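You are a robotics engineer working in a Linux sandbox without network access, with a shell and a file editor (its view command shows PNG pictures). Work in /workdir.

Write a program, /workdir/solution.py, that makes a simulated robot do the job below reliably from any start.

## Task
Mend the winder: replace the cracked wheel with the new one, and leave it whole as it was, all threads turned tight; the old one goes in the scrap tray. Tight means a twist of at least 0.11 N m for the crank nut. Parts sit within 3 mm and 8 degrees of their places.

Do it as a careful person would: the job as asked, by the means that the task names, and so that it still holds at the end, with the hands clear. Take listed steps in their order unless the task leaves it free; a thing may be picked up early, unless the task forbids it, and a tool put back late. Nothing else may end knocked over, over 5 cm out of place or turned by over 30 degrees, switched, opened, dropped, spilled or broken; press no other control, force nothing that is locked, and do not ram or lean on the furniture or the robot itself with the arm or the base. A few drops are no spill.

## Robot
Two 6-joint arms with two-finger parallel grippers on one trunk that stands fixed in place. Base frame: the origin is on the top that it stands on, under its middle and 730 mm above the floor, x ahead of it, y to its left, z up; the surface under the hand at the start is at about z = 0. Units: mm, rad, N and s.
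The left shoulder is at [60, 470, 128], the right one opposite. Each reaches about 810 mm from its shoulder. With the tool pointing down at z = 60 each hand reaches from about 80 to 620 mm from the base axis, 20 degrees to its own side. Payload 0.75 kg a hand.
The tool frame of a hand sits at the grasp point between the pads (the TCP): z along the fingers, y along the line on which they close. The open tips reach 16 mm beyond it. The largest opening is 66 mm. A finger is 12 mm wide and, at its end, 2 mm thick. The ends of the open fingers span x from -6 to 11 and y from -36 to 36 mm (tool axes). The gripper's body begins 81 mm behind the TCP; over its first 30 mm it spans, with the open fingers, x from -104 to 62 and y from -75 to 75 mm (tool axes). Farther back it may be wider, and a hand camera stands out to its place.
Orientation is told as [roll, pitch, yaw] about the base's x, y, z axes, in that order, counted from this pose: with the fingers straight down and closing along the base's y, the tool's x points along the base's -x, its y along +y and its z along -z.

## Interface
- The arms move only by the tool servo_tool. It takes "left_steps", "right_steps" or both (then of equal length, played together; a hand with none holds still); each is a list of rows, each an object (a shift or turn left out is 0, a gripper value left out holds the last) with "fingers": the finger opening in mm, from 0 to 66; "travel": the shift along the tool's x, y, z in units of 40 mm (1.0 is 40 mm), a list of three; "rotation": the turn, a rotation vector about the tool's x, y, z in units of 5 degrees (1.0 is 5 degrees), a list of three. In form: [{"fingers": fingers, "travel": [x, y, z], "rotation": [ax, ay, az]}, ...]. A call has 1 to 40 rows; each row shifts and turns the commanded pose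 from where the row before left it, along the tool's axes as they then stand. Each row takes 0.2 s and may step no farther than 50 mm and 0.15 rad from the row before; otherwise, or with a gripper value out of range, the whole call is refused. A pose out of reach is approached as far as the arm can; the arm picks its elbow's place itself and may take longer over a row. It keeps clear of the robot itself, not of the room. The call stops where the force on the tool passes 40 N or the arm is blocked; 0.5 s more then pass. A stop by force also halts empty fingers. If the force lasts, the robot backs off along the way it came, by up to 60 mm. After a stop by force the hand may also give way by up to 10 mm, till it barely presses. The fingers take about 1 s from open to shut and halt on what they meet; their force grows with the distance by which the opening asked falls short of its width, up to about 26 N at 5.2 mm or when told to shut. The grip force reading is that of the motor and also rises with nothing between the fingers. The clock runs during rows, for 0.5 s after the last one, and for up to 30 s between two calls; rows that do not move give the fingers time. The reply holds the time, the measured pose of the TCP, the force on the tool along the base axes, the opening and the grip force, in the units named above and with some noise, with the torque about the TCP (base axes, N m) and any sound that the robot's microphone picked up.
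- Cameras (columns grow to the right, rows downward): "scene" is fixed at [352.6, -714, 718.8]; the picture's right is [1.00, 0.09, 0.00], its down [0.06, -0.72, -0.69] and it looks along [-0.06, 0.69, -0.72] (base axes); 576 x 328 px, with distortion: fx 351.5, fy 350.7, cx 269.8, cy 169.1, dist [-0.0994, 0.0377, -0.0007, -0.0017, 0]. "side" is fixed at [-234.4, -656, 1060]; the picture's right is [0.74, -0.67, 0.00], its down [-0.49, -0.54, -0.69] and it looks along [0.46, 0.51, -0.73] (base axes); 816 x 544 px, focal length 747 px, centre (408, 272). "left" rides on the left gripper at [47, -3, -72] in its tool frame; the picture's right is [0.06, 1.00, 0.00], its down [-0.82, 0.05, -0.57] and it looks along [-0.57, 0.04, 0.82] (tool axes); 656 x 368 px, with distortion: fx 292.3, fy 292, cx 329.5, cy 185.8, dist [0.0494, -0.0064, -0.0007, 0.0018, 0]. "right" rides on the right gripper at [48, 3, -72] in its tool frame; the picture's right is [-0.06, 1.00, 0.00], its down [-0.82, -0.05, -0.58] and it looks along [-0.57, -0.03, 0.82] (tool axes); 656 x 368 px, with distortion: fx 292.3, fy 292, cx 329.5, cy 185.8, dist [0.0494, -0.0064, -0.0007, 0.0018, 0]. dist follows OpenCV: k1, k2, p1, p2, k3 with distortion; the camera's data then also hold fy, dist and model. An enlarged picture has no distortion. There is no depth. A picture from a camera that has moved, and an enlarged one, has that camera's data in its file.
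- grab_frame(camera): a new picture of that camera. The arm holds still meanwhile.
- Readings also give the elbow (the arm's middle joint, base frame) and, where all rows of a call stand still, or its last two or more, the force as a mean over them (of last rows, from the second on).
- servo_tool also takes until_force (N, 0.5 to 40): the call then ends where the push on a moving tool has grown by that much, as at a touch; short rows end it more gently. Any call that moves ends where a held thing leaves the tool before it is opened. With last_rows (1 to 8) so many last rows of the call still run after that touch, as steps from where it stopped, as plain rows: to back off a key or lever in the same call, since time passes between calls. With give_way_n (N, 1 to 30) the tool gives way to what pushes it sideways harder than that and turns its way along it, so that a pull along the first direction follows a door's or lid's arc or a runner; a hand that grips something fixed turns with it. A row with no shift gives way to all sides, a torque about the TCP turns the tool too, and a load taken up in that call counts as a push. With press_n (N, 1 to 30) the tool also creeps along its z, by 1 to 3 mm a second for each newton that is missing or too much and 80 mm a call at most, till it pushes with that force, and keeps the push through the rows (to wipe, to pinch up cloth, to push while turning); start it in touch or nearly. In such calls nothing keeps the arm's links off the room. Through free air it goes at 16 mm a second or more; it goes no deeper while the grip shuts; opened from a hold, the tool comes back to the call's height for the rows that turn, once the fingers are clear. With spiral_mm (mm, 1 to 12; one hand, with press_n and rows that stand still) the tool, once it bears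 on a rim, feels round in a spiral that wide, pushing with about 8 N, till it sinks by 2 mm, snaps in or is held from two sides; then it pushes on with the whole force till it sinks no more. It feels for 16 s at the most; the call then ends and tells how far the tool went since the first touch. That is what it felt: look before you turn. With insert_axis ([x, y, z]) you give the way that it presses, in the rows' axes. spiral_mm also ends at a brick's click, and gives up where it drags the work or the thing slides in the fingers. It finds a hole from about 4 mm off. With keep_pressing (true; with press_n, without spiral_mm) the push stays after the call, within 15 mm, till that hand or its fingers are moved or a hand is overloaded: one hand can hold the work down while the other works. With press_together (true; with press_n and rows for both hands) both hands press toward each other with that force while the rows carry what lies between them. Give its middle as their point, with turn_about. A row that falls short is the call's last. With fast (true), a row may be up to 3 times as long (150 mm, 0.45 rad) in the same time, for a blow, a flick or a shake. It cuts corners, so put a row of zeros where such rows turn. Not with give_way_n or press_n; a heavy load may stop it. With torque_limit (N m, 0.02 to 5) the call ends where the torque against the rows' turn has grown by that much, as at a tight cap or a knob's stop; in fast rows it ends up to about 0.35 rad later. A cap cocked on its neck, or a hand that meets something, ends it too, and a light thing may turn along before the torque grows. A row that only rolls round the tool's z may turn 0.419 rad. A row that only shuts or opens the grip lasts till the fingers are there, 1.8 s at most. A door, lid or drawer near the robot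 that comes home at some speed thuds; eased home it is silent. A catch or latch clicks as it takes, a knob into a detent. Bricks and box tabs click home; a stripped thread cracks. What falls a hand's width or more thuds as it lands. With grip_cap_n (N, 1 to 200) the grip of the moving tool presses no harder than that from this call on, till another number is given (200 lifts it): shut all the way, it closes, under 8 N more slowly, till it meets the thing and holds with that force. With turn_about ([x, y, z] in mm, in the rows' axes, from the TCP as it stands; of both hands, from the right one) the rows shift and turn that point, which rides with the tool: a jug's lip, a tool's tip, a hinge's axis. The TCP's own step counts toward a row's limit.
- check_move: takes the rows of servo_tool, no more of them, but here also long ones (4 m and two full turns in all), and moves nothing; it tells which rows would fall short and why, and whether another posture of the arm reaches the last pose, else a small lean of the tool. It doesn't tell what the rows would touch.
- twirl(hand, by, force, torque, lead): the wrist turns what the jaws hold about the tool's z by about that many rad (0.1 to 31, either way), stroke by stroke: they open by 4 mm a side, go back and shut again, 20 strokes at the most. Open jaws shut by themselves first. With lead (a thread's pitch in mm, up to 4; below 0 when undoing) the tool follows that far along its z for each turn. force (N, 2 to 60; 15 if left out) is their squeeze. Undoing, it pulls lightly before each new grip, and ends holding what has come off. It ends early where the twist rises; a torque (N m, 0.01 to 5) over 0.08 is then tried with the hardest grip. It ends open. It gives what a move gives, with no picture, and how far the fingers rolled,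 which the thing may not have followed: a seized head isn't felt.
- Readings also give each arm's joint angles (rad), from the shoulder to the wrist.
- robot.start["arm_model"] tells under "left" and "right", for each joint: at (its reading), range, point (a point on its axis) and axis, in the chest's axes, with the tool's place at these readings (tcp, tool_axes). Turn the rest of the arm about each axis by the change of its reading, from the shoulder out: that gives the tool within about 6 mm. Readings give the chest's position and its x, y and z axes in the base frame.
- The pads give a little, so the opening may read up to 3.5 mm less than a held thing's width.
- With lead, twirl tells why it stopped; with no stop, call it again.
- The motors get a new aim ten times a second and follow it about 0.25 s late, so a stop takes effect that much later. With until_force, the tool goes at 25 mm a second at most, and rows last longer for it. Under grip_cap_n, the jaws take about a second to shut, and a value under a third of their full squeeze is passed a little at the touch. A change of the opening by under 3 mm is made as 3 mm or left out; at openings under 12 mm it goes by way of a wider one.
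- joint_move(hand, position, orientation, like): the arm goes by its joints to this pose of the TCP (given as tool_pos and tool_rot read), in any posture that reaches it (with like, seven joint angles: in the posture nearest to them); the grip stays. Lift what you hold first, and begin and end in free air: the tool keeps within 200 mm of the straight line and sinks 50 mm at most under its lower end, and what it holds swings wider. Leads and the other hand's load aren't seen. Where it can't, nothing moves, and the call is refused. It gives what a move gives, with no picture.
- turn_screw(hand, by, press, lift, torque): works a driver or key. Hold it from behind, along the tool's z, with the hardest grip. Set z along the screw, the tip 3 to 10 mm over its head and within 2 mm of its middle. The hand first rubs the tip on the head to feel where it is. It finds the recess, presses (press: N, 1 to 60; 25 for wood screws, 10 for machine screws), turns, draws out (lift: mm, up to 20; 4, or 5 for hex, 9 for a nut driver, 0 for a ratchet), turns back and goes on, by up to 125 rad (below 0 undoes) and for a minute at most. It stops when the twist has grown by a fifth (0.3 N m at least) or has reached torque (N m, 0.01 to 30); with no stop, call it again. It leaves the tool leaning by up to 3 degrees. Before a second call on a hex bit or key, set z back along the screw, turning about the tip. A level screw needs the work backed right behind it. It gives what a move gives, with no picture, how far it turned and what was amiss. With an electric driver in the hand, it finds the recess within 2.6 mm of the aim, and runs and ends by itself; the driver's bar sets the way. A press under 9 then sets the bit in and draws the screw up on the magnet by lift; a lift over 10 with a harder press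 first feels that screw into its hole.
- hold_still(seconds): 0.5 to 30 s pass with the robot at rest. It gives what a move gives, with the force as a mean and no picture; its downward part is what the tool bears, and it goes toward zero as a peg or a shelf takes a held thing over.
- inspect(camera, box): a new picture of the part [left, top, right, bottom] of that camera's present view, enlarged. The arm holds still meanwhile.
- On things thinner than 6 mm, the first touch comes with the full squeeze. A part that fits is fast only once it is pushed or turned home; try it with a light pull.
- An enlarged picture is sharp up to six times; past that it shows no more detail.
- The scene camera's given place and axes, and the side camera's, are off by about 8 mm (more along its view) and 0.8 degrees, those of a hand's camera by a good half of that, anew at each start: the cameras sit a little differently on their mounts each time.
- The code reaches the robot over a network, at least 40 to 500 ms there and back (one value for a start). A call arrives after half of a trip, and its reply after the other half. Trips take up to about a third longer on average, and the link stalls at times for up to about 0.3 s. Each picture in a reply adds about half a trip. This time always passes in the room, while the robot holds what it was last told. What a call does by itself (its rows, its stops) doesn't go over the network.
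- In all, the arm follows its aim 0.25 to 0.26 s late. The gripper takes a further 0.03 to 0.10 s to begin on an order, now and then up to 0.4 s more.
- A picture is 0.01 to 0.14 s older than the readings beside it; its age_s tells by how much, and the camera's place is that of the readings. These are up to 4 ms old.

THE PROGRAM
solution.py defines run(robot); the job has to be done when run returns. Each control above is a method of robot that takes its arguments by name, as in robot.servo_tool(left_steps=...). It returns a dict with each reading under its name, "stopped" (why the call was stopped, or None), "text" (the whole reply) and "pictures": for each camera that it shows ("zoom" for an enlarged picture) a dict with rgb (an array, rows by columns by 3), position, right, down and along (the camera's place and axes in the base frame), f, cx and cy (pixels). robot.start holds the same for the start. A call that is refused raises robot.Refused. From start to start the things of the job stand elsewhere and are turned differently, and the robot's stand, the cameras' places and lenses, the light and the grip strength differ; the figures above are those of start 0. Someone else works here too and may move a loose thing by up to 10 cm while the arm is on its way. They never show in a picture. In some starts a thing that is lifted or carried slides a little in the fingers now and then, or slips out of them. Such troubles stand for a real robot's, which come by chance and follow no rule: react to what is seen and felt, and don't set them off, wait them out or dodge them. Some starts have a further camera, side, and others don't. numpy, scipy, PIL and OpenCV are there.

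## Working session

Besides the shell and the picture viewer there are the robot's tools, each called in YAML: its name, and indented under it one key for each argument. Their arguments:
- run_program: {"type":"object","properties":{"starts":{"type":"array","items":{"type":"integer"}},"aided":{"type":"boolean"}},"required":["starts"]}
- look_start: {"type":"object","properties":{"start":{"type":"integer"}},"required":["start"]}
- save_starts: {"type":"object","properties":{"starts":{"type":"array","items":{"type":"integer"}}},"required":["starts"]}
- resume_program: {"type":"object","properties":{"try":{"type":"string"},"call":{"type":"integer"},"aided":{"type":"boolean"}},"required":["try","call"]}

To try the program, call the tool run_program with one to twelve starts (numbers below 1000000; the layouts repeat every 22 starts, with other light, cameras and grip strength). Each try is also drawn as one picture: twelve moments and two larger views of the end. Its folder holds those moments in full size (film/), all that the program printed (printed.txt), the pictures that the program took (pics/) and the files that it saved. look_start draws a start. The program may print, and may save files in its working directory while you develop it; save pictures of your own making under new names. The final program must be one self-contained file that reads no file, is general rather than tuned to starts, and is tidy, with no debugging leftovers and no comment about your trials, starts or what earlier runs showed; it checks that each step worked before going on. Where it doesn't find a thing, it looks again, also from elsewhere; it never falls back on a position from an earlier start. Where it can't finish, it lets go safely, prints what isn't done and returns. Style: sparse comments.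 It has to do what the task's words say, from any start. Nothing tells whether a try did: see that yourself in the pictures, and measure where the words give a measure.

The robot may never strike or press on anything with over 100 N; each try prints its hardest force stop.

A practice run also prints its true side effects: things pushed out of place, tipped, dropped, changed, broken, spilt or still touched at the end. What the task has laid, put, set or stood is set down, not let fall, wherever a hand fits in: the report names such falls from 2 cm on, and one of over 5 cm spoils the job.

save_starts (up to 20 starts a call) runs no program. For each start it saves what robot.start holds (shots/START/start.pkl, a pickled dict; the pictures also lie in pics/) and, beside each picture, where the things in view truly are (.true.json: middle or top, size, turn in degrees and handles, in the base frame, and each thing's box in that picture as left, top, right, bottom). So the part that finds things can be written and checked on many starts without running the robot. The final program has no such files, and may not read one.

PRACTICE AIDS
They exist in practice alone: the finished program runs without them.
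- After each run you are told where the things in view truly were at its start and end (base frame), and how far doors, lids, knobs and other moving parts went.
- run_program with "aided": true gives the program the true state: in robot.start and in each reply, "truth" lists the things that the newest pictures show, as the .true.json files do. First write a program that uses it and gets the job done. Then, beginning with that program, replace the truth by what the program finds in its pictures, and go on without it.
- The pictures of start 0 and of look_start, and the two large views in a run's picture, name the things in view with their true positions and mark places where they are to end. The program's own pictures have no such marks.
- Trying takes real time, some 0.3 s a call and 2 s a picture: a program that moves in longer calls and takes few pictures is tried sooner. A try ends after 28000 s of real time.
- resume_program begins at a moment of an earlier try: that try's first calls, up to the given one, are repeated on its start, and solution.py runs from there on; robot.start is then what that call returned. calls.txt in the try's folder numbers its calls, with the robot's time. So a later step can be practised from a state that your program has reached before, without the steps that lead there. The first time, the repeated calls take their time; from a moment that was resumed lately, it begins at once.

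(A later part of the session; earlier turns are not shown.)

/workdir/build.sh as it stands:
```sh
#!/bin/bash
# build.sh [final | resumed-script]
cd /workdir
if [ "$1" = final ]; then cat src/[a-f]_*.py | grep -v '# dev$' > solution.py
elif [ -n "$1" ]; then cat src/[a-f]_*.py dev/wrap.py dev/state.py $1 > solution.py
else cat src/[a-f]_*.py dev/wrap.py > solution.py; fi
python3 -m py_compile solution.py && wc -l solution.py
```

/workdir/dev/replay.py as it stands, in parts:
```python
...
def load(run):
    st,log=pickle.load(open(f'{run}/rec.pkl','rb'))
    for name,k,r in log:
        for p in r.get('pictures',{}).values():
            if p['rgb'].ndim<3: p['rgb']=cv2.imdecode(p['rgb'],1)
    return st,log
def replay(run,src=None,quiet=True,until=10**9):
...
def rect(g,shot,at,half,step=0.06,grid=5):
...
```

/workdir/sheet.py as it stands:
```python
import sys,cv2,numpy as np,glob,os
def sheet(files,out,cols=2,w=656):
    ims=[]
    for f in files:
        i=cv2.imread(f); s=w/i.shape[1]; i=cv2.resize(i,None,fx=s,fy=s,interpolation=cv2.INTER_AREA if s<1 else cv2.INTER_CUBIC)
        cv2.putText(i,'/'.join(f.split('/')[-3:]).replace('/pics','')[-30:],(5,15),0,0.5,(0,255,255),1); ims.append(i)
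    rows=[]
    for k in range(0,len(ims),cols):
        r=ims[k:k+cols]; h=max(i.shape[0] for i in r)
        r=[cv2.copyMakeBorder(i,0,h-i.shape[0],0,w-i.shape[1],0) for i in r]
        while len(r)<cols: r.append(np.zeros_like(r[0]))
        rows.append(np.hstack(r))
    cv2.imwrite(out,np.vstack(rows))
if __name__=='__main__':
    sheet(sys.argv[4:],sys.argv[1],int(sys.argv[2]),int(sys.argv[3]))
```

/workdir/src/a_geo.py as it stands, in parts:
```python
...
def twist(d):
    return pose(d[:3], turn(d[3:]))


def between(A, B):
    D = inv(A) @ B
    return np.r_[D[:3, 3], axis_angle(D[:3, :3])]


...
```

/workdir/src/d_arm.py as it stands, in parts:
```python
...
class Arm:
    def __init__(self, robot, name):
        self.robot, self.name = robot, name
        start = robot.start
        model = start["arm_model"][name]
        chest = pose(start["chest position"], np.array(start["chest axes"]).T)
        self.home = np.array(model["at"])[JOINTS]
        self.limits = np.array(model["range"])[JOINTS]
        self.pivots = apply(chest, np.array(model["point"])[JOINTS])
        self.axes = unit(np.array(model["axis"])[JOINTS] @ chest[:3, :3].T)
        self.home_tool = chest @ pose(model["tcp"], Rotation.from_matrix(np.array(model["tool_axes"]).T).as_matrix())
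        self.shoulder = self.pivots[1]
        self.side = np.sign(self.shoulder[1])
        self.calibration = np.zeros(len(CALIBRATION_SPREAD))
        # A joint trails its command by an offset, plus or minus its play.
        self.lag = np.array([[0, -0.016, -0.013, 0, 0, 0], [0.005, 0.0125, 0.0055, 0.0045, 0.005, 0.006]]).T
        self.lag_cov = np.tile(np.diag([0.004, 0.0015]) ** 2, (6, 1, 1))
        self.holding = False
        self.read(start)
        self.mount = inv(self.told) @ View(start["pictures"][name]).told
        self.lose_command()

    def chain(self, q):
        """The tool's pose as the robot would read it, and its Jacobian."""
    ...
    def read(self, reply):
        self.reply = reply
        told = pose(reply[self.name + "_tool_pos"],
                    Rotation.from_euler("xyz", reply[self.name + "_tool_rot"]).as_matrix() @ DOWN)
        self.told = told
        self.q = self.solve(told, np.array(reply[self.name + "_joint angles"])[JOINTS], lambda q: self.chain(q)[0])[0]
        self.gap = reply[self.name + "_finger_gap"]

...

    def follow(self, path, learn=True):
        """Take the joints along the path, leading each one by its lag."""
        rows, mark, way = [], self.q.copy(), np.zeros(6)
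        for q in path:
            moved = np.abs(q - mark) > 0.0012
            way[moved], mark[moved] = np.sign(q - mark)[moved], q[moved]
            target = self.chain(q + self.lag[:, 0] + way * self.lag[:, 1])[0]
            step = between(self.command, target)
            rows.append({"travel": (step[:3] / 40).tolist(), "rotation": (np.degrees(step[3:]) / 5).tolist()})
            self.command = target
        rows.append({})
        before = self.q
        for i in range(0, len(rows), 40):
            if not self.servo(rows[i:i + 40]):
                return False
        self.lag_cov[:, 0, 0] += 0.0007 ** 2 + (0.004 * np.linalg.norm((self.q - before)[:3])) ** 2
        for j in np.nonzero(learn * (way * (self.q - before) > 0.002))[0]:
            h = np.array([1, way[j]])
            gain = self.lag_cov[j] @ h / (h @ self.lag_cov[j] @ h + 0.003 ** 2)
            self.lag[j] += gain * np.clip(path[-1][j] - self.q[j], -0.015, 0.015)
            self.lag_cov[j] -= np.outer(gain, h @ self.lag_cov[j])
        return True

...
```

```bash
cd /workdir; python3 - <<'EOF'
s=open('/workdir/src/d_arm.py').read()
old=s[s.index("            target = self.chain(q + self.lag"):s.index("        rows.append({})")]
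s=s.replace(old,"""            rows += self.rows_to(self.chain(q + self.lag[:, 0] + way * self.lag[:, 1])[0])
""")
s=s.replace('''    def follow(self, path''','''    def rows_to(self, target):
        origin, change, rows = self.command, between(self.command, target), []
        count = int(max(np.linalg.norm(change[:3]) / 48, np.linalg.norm(change[3:]) / 0.145)) + 1
        for i in range(1, count + 1):
            there = origin @ twist(change * i / count)
            step = between(self.command, there)
            rows.append({"travel": (step[:3] / 40).tolist(), "rotation": (np.degrees(step[3:]) / 5).tolist()})
            self.command = there
        return rows

    def follow(self, path''')
open('/workdir/src/d_arm.py','w').write(s)
EOF
./build.sh dev/r1.py
```

```text
995 solution.py
```

resume_program:
  try: "007_start4"
  call: 35

```text
start 4: the program ran to its end; ended at 309 s after 64 calls; force stops 0; side effects: bw nut is still touched; picture: runs/009_start4/film.png
truly, at the start (base frame, mm): new wheel middle [317.0, 324.0, 27.0], turned 179.0 degrees; crank middle [372.0, 162.0, 84.0], turned 90.0 degrees; crank nut middle [372.0, 140.0, 76.0], turned -90.0 degrees; cracked wheel middle [372.0, 140.0, 49.0], turned -90.0 degrees; scrap tray top [372.0, -160.0, 12.0], turned -90.0 degrees; winder base middle [372.0, 90.0, 87.0], turned -90.0 degrees; scrap tray middle [372.0, -160.0, 23.0], turned -90.0 degrees; parts board middle [372.0, 90.0, 4.0], turned -90.0 degrees; winder leaflet middle [604.0, 120.0, 133.0], turned -88.0 degrees
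truly, at the end (base frame, mm): new wheel middle [317.0, 324.0, 27.0], turned 179.0 degrees; crank middle [362.0, 165.0, 84.0], turned 98.0 degrees; crank nut middle [356.0, 111.0, 121.0], turned 22.0 degrees; cracked wheel middle [366.0, 143.0, 49.0], turned -82.0 degrees; scrap tray top [372.0, -160.0, 12.0], turned -90.0 degrees; winder base middle [367.0, 93.0, 87.0], turned -88.0 degrees; parts board middle [372.0, 90.0, 4.0], turned -90.0 degrees; winder leaflet middle [604.0, 120.0, 133.0], turned -88.0 degrees; thread reel middle [277.0, -490.0, 21.0], turned -90.0 degrees; scrap tray middle [372.0, -160.0, 23.0], turned -90.0 degrees
 [ 0.   0.1 -0.1] [-0.3  0.2  0. ] sd [0.2 0.2 0.3] [0.4 0.4 1.8]
[78 282s]     nut [355.8 139.1  74.6] yaw -0.3 tip [0.1 0.3] | tool [356.8 138.7  94.5] yaw -136.6 tip [-0. -0.]
[79 284s] shut [ 0.5  0.3 94.2] yaw -136.6 tip [ 0.2 -0.3] gap 24.8 F [0.6, 0.7, 3.9] [0.04, 0.0, 0.02] roll -1.55
[80 286s] rolled [-0.   0.3 94.3] yaw -45.3 tip [ 0.2 -0.3] gap 24.8 F [-1.5, 1.3, 3.4] [-0.04, 0.07, -0.02] roll 0.04
[81 287s] pulled [-1.9  1.7 95.2] yaw -45.4 tip [ 0.6 -0.9] gap 23.6 F [-0.7, 0.9, -8.3] [-0.09, 0.01, 0.01] roll 0.04
[82 288s] relaxed [-1.8  1.8 95.1] yaw -45.1 tip [ 0.7 -0.5] gap 23.6 F [0.0, 0.7, 5.1] [0.16, 0.11, -0.01] roll 0.04
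[83 290s] open [ 0.2 -0.2 94.9] yaw -45.1 tip [0.2 0. ] gap 33.5 F [1.2, -2.0, 0.2] [0.05, 0.01, 0.04] roll 0.04
[85 295s] settled [ 0.3  0.2 95.1] yaw -135.8 tip [ 0.  -0.2] gap 33.5 F [-0.1, -0.4, 0.2] [0.01, -0.08, 0.02] roll -1.54
[86 295s] see winder: n 128 share 0.84 d [-0.7  0.2 -0.1] [ 0.  -0.   0.2] sd [0.1 0.2 0.1] [0.1 0.1 0.1]
[86 295s]     winder [355.  139.1   0. ] yaw -0.1 tip [-0. -0.] | tool [356.  139.1  95.1] yaw -136.1 tip [ 0.  -0.2]
[87 295s] see nut: n 46 share 0.75 d [ 0.  -0.  -0.3] [-0.3  0.2  0. ] sd [0.2 0.2 0.3] [0.4 0.4 1.8]
[87 295s]     nut [355.1 139.1  74.7] yaw -0.1 tip [0.2 0.3] | tool [356.  139.1  95.1] yaw -136.1 tip [ 0.  -0.2]
[88 297s] shut [ 0.5  0.4 95. ] yaw -136.4 tip [ 0.1 -0.2] gap 23.6 F [-0.1, 0.0, 0.2] [0.01, -0.01, 0.0] roll -1.55
[89 298s] rolled [-0.2  0.3 95.4] yaw -45.1 tip [ 0.4 -0.1] gap 23.6 F [0.3, 1.2, 0.5] [-0.02, -0.02, -0.06] roll 0.04
[90 299s] pulled [ -1.   -0.2 100. ] yaw -45.0 tip [ 0.6 -0. ] gap 23.6 F [0.5, -0.7, -2.1] [-0.01, -0.04, 0.03] roll 0.04
[92 301s] pulled more [ -0.8   0.  107.7] yaw -45.2 tip [ 0.6 -0.2] gap 23.6 F [-0.4, -0.9, -2.9] [-0.05, -0.05, 0.04] roll 0.04
[94 304s] up [-29.2   0.5 137.1] yaw -90.2 tip [-0.1  0. ] gap 23.6 F [2.6, -2.3, -0.2] [0.04, -0.07, 0.0] roll -0.69
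[95 304s] see winder: n 146 share 0.88 d [ 0.  -0.9 -0.2] [ 0.  -0.  -0.1] sd [0.1 0.2 0.2] [0.1 0.1 0.1]
[95 304s]     winder [355.1 139.1   0. ] yaw 0.9 tip [-0. -0.] | tool [325.8 140.  137.2] yaw -89.3 tip [-0.1  0. ]
[97 308s] up [-10.9 -30.4 134.6] yaw 0.0 tip [ 0.4 -0. ] gap 23.6 F [-1.7, 2.1, -0.8] [0.0, 0.06, -0.03] roll 0.89
[98 308s] see winder: n 100 share 0.71 d [0.5 0.5 0.1] [ 0.  -0.1 -0.1] sd [0.2 0.1 0.2] [0.1 0.1 0.1]
[98 308s]     winder [355.1 139.1   0. ] yaw 1.1 tip [-0. -0.] | tool [344.5 108.1 134.5] yaw 1.2 tip [0.5 0. ]
[99 308s] cpu 2
```

```bash
cd /workdir; grep -v "see \|    winder" runs/009_start4/printed.txt | cut -c1-200 | head -48; cd runs/009_start4; python3 ../../sheet.py ../../pics/a.png 3 500 ov/087* $(ls pics/*zoom.png | tail -4) ov/095*
```

```text
   [37] servo_tool > None left hand out of reach, approached as far as the arm can: row 14 (row 14: joint 6 at its end (1 is at the shoulder); short by 1.0 mm and 0.07 rad)
[44 238s] settled [ 0.1 -0.4 94.5] yaw -136.0 tip [-0.1  0.1] gap 33.5 F [2.1, -0.8, 1.0] [0.03, 0.02, 0.0] roll -1.57
[46 238s]     nut [359.3 137.8  74.1] yaw -1.6 tip [0.1 0.2] | tool [359.2 137.6  94.6] yaw -137.6 tip [-0.1  0.1]
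[47 241s] shut [-0.3  0.1 94.6] yaw -135.8 tip [0.  0.1] gap 25.1 F [0.6, -0.6, 1.0] [-0.01, -0.06, -0.01] roll -1.57
[48 242s] rolled [ 0.1  0.1 94.8] yaw -44.2 tip [-0.   0.2] gap 25.1 F [1.4, -2.3, 1.3] [0.04, -0.02, -0.06] roll 0.03
[49 244s] pulled [-1.4  0.6 95.2] yaw -44.1 tip [0.4 0.1] gap 25.1 F [0.7, -1.4, -11.5] [-0.02, -0.1, -0.03] roll 0.03
[50 245s] relaxed [-1.5  0.7 95.1] yaw -44.1 tip [0.5 0.1] gap 25.1 F [-2.1, 0.5, 2.9] [0.12, 0.16, 0.06] roll 0.03
[51 246s] open [ 0.4 -1.  95.3] yaw -44.2 tip [-0.3  0.6] gap 32.9 F [1.5, -1.2, 0.6] [0.01, 0.0, -0.02] roll 0.03
[54 252s] settled [ 0.1  0.5 94.9] yaw -135.8 tip [0.  0.1] gap 32.9 F [-1.2, 0.9, 0.4] [-0.03, 0.01, 0.02] roll -1.57
[56 252s]     nut [357.4 138.3  74.1] yaw -1.0 tip [0.1 0.4] | tool [359.3 138.   94.7] yaw -137.3 tip [0.1 0.1]
[57 254s] shut [ 0.9  1.  94.2] yaw -136.4 tip [ 0.4 -0.3] gap 25.1 F [-0.9, 1.3, 7.6] [0.12, 0.12, 0.01] roll -1.57
[58 256s] rolled [-0.8  1.  94.5] yaw -45.0 tip [ 0.6 -0.4] gap 25.1 F [-2.2, 1.8, 6.1] [0.11, 0.17, -0.05] roll 0.03
[59 257s] pulled [-1.3  1.1 94.9] yaw -45.0 tip [ 0.7 -0.5] gap 25.1 F [2.6, -2.5, -10.6] [-0.14, -0.08, -0.01] roll 0.03
[60 258s] relaxed [-1.4  1.2 94.8] yaw -45.0 tip [ 0.7 -0.5] gap 25.1 F [0.7, -1.4, 2.1] [0.08, 0.09, 0.0] roll 0.03
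[61 260s] open [-0.7  0.5 94.7] yaw -45.0 tip [ 0.5 -0.3] gap 32.9 F [1.2, -1.5, 0.1] [0.0, 0.06, 0.03] roll 0.03
[68 270s] settled [ 0.5 -1.1 95. ] yaw -135.8 tip [-0.2  0.3] gap 32.9 F [0.4, -1.3, -1.2] [0.07, 0.04, -0.02] roll -1.55
[70 270s]     nut [357.  138.5  74.2] yaw -0.7 tip [0.2 0.4] | tool [358. 137.  95.] yaw -136.8 tip [-0.2  0.3]
[71 273s] shut [-0.2  0.1 94.6] yaw -136.0 tip [ 0.1 -0. ] gap 24.8 F [-0.2, 0.6, 0.0] [0.1, 0.08, 0.0] roll -1.55
[72 275s] rolled [ 0.3  0.1 94.8] yaw -44.6 tip [-0.1 -0.1] gap 24.8 F [-1.6, 1.3, 0.5] [-0.05, 0.05, -0.06] roll 0.04
[73 276s] pulled [-1.   0.5 95.7] yaw -44.7 tip [ 0.2 -0.4] gap 24.8 F [0.8, -1.4, -9.5] [-0.11, -0.04, -0.01] roll 0.04
[74 277s] relaxed [-0.9  0.6 95.6] yaw -44.7 tip [ 0.3 -0.3] gap 24.8 F [-2.3, 1.3, 1.8] [-0.01, -0.03, -0.02] roll 0.04
[75 278s] open [ 0.4  1.3 95.9] yaw -44.5 tip [ 0.1 -0.1] gap 32.9 F [0.2, -0.1, 1.2] [0.07, 0.0, 0.03] roll 0.04
[76 282s] settled [-0.2  0.4 94.6] yaw -135.9 tip [-0. -0.] gap 32.9 F [-0.7, 2.3, 0.3] [-0.05, -0.04, 0.06] roll -1.55
[78 282s]     nut [355.8 139.1  74.6] yaw -0.3 tip [0.1 0.3] | tool [356.8 138.7  94.5] yaw -136.6 tip [-0. -0.]
[79 284s] shut [ 0.5  0.3 94.2] yaw -136.6 tip [ 0.2 -0.3] gap 24.8 F [0.6, 0.7, 3.9] [0.04, 0.0, 0.02] roll -1.55
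[80 286s] rolled [-0.   0.3 94.3] yaw -45.3 tip [ 0.2 -0.3] gap 24.8 F [-1.5, 1.3, 3.4] [-0.04, 0.07, -0.02] roll 0.04
[81 287s] pulled [-1.9  1.7 95.2] yaw -45.4 tip [ 0.6 -0.9] gap 23.6 F [-0.7, 0.9, -8.3] [-0.09, 0.01, 0.01] roll 0.04
[82 288s] relaxed [-1.8  1.8 95.1] yaw -45.1 tip [ 0.7 -0.5] gap 23.6 F [0.0, 0.7, 5.1] [0.16, 0.11, -0.01] roll 0.04
[83 290s] open [ 0.2 -0.2 94.9] yaw -45.1 tip [0.2 0. ] gap 33.5 F [1.2, -2.0, 0.2] [0.05, 0.01, 0.04] roll 0.04
[85 295s] settled [ 0.3  0.2 95.1] yaw -135.8 tip [ 0.  -0.2] gap 33.5 F [-0.1, -0.4, 0.2] [0.01, -0.08, 0.02] roll -1.54
[87 295s]     nut [355.1 139.1  74.7] yaw -0.1 tip [0.2 0.3] | tool [356.  139.1  95.1] yaw -136.1 tip [ 0.  -0.2]
[88 297s] shut [ 0.5  0.4 95. ] yaw -136.4 tip [ 0.1 -0.2] gap 23.6 F [-0.1, 0.0, 0.2] [0.01, -0.01, 0.0] roll -1.55
[89 298s] rolled [-0.2  0.3 95.4] yaw -45.1 tip [ 0.4 -0.1] gap 23.6 F [0.3, 1.2, 0.5] [-0.02, -0.02, -0.06] roll 0.04
[90 299s] pulled [ -1.   -0.2 100. ] yaw -45.0 tip [ 0.6 -0. ] gap 23.6 F [0.5, -0.7, -2.1] [-0.01, -0.04, 0.03] roll 0.04
[92 301s] pulled more [ -0.8   0.  107.7] yaw -45.2 tip [ 0.6 -0.2] gap 23.6 F [-0.4, -0.9, -2.9] [-0.05, -0.05, 0.04] roll 0.04
[94 304s] up [-29.2   0.5 137.1] yaw -90.2 tip [-0.1  0. ] gap 23.6 F [2.6, -2.3, -0.2] [0.04, -0.07, 0.0] roll -0.69
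[97 308s] up [-10.9 -30.4 134.6] yaw 0.0 tip [ 0.4 -0. ] gap 23.6 F [-1.7, 2.1, -0.8] [0.0, 0.06, -0.03] roll 0.89
[99 308s] cpu 2
```

View /workdir/pics/a.png

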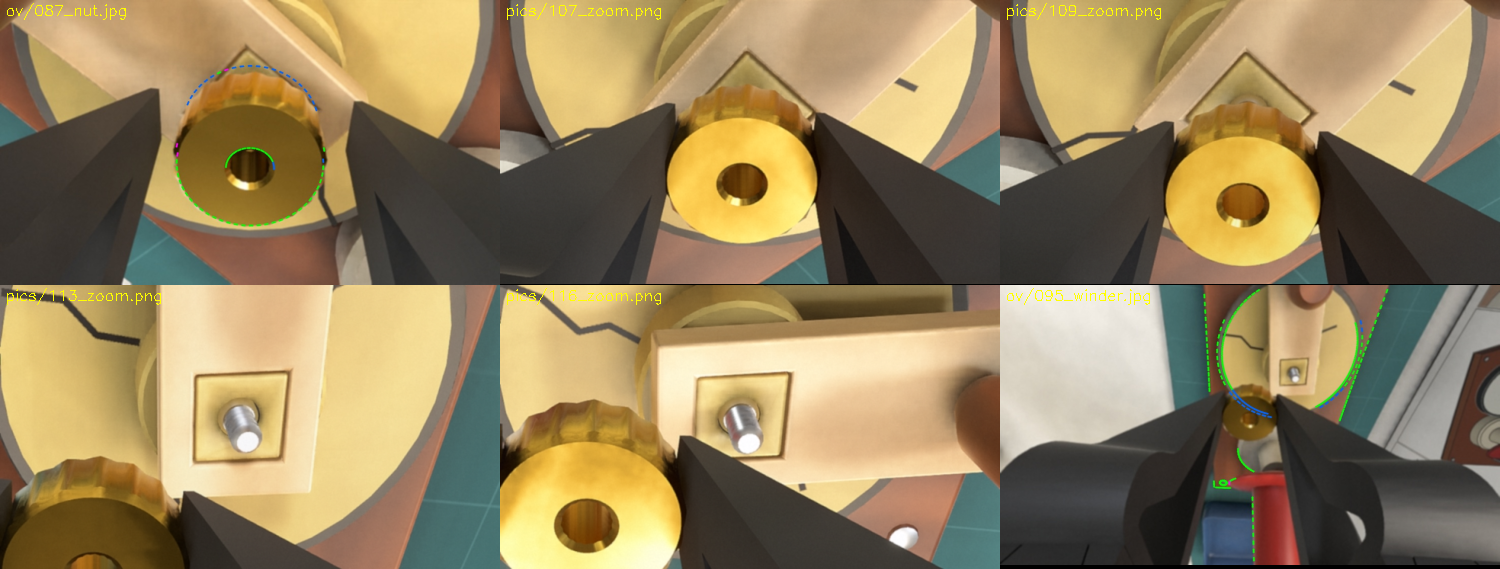

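```bash
cd /workdir; cat > dev/t10.py <<'EOF'
from replay import *
np.set_printoptions(precision=3,suppress=True,linewidth=200)
st,log=load('../runs/007_start4')
print(np.array(st['arm_model']['left']['range']))
for n,k,r in log:
    if n=='twirl': print(r['left_joint angles'],r['left_tool_rot'])
st,log=load('../runs/009_start4')
for n,k,r in log[:6]: print(n,len(k.get('left_steps',[])),r['left_joint angles'],r['left_tool_rot'],k.get('left_steps',[0])[:2])
g,S=replay('../runs/009_start4')
flat=g['flat']
ims=[]
for n,z in ((96,68),(99,68),(96,80),(99,80)):
    ims.append(rect(g,S[n],S[n]['poses']['winder']@flat(z=z),18,0.09))
cv2.imwrite('../pics/a.png',np.hstack(ims))
EOF
cd dev; python3 t10.py
```

```text
[[-3.054  3.054]
 [-1.815  1.222]
 [ 0.     0.   ]
 [ 0.035  3.107]
 [-3.054  3.054]
 [-1.833  2.199]
 [-3.054  3.054]]
[0.836, 0.368, 0.0, 1.529, -0.033, 1.196, 1.309] [-0.039, -0.044, 0.463]
[0.838, 0.372, 0.0, 1.518, -0.038, 1.213, 1.271] [-0.024, -0.047, 0.421]
[0.843, 0.367, 0.0, 1.517, -0.044, 1.223, 1.237] [-0.019, -0.051, 0.382]
[0.846, 0.354, 0.0, 1.536, -0.042, 1.196, -0.527] [0.063, -0.029, -1.39]
servo_tool 2 [0.843, 0.367, 0.0, 1.517, -0.044, 1.229, 1.237] [-0.014, -0.049, 0.382] [{'fingers': 33.0}, {}]
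servo_tool 40 [0.843, 0.367, 0.0, 1.515, -0.026, 1.227, 3.054] [-0.028, 0.028, 2.202] [{'travel': [0.0049508108008858185, -0.0015860862585000747, -0.006136581321640832], 'rotation': [-0.008919912724022292, 0.013402899925421041, -1.5569072770064978]}, {'travel': [0.005126847460140027, -0.0008956443616312982, -0.006131646093881926], 'rotation': [-0.008919912724020018, 0.013402899925421138, -1.556907277006495]}]
servo_tool 40 [0.833, 0.367, 0.0, 1.534, -0.033, 1.206, -1.339] [0.042, 0.021, -2.182] [{'travel': [-0.00035546093266525247, -0.0015419979092584414, 0.0015926686250356426], 'rotation': [0.0014924653879141788, 0.0011646802905418436, 1.2994024378214537]}, {'travel': [-0.0005318740703007307, -0.0014846208512580006, 0.0015911351435651255], 'rotation': [0.0015420045588855637, 0.0010395897996890145, 1.259757951801505]}]
servo_tool 3 [0.833, 0.365, 0.0, 1.534, -0.031, 1.204, -1.557] [0.038, 0.03, -2.398] [{'travel': [0.001533934877544141, 0.00011163153411075655, 0.001573270270379723], 'rotation': [-0.0015754386307186914, 0.0009282173090863962, 1.2598254505051592]}, {'travel': [0.0015380146711152065, -5.80238017526824e-05, 0.0015738319980229676], 'rotation': [-0.0014641983370842198, 0.0010989859262001346, 1.2598211688955234]}]
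servo_tool 2 [0.84, 0.367, 0.0, 1.522, -0.031, 1.222, -1.566] [0.033, 0.03, -2.415] [{'travel': [-0.18560654006341082, 0.10154506514317845, -0.16048401548790814], 'rotation': [-0.10324014563743489, -0.06430695350153777, 0.21515272229327617]}, {}]
servo_tool 2 [0.84, 0.367, 0.0, 1.522, -0.031, 1.213, -1.567] [0.04, 0.03, -2.418] [{'travel': [0.051370600844498425, -0.07581642152458486, 0.11448515548456513], 'rotation': [0.075595984770709, 0.0013948849393481597, -0.09344041714129477]}, {}]
```

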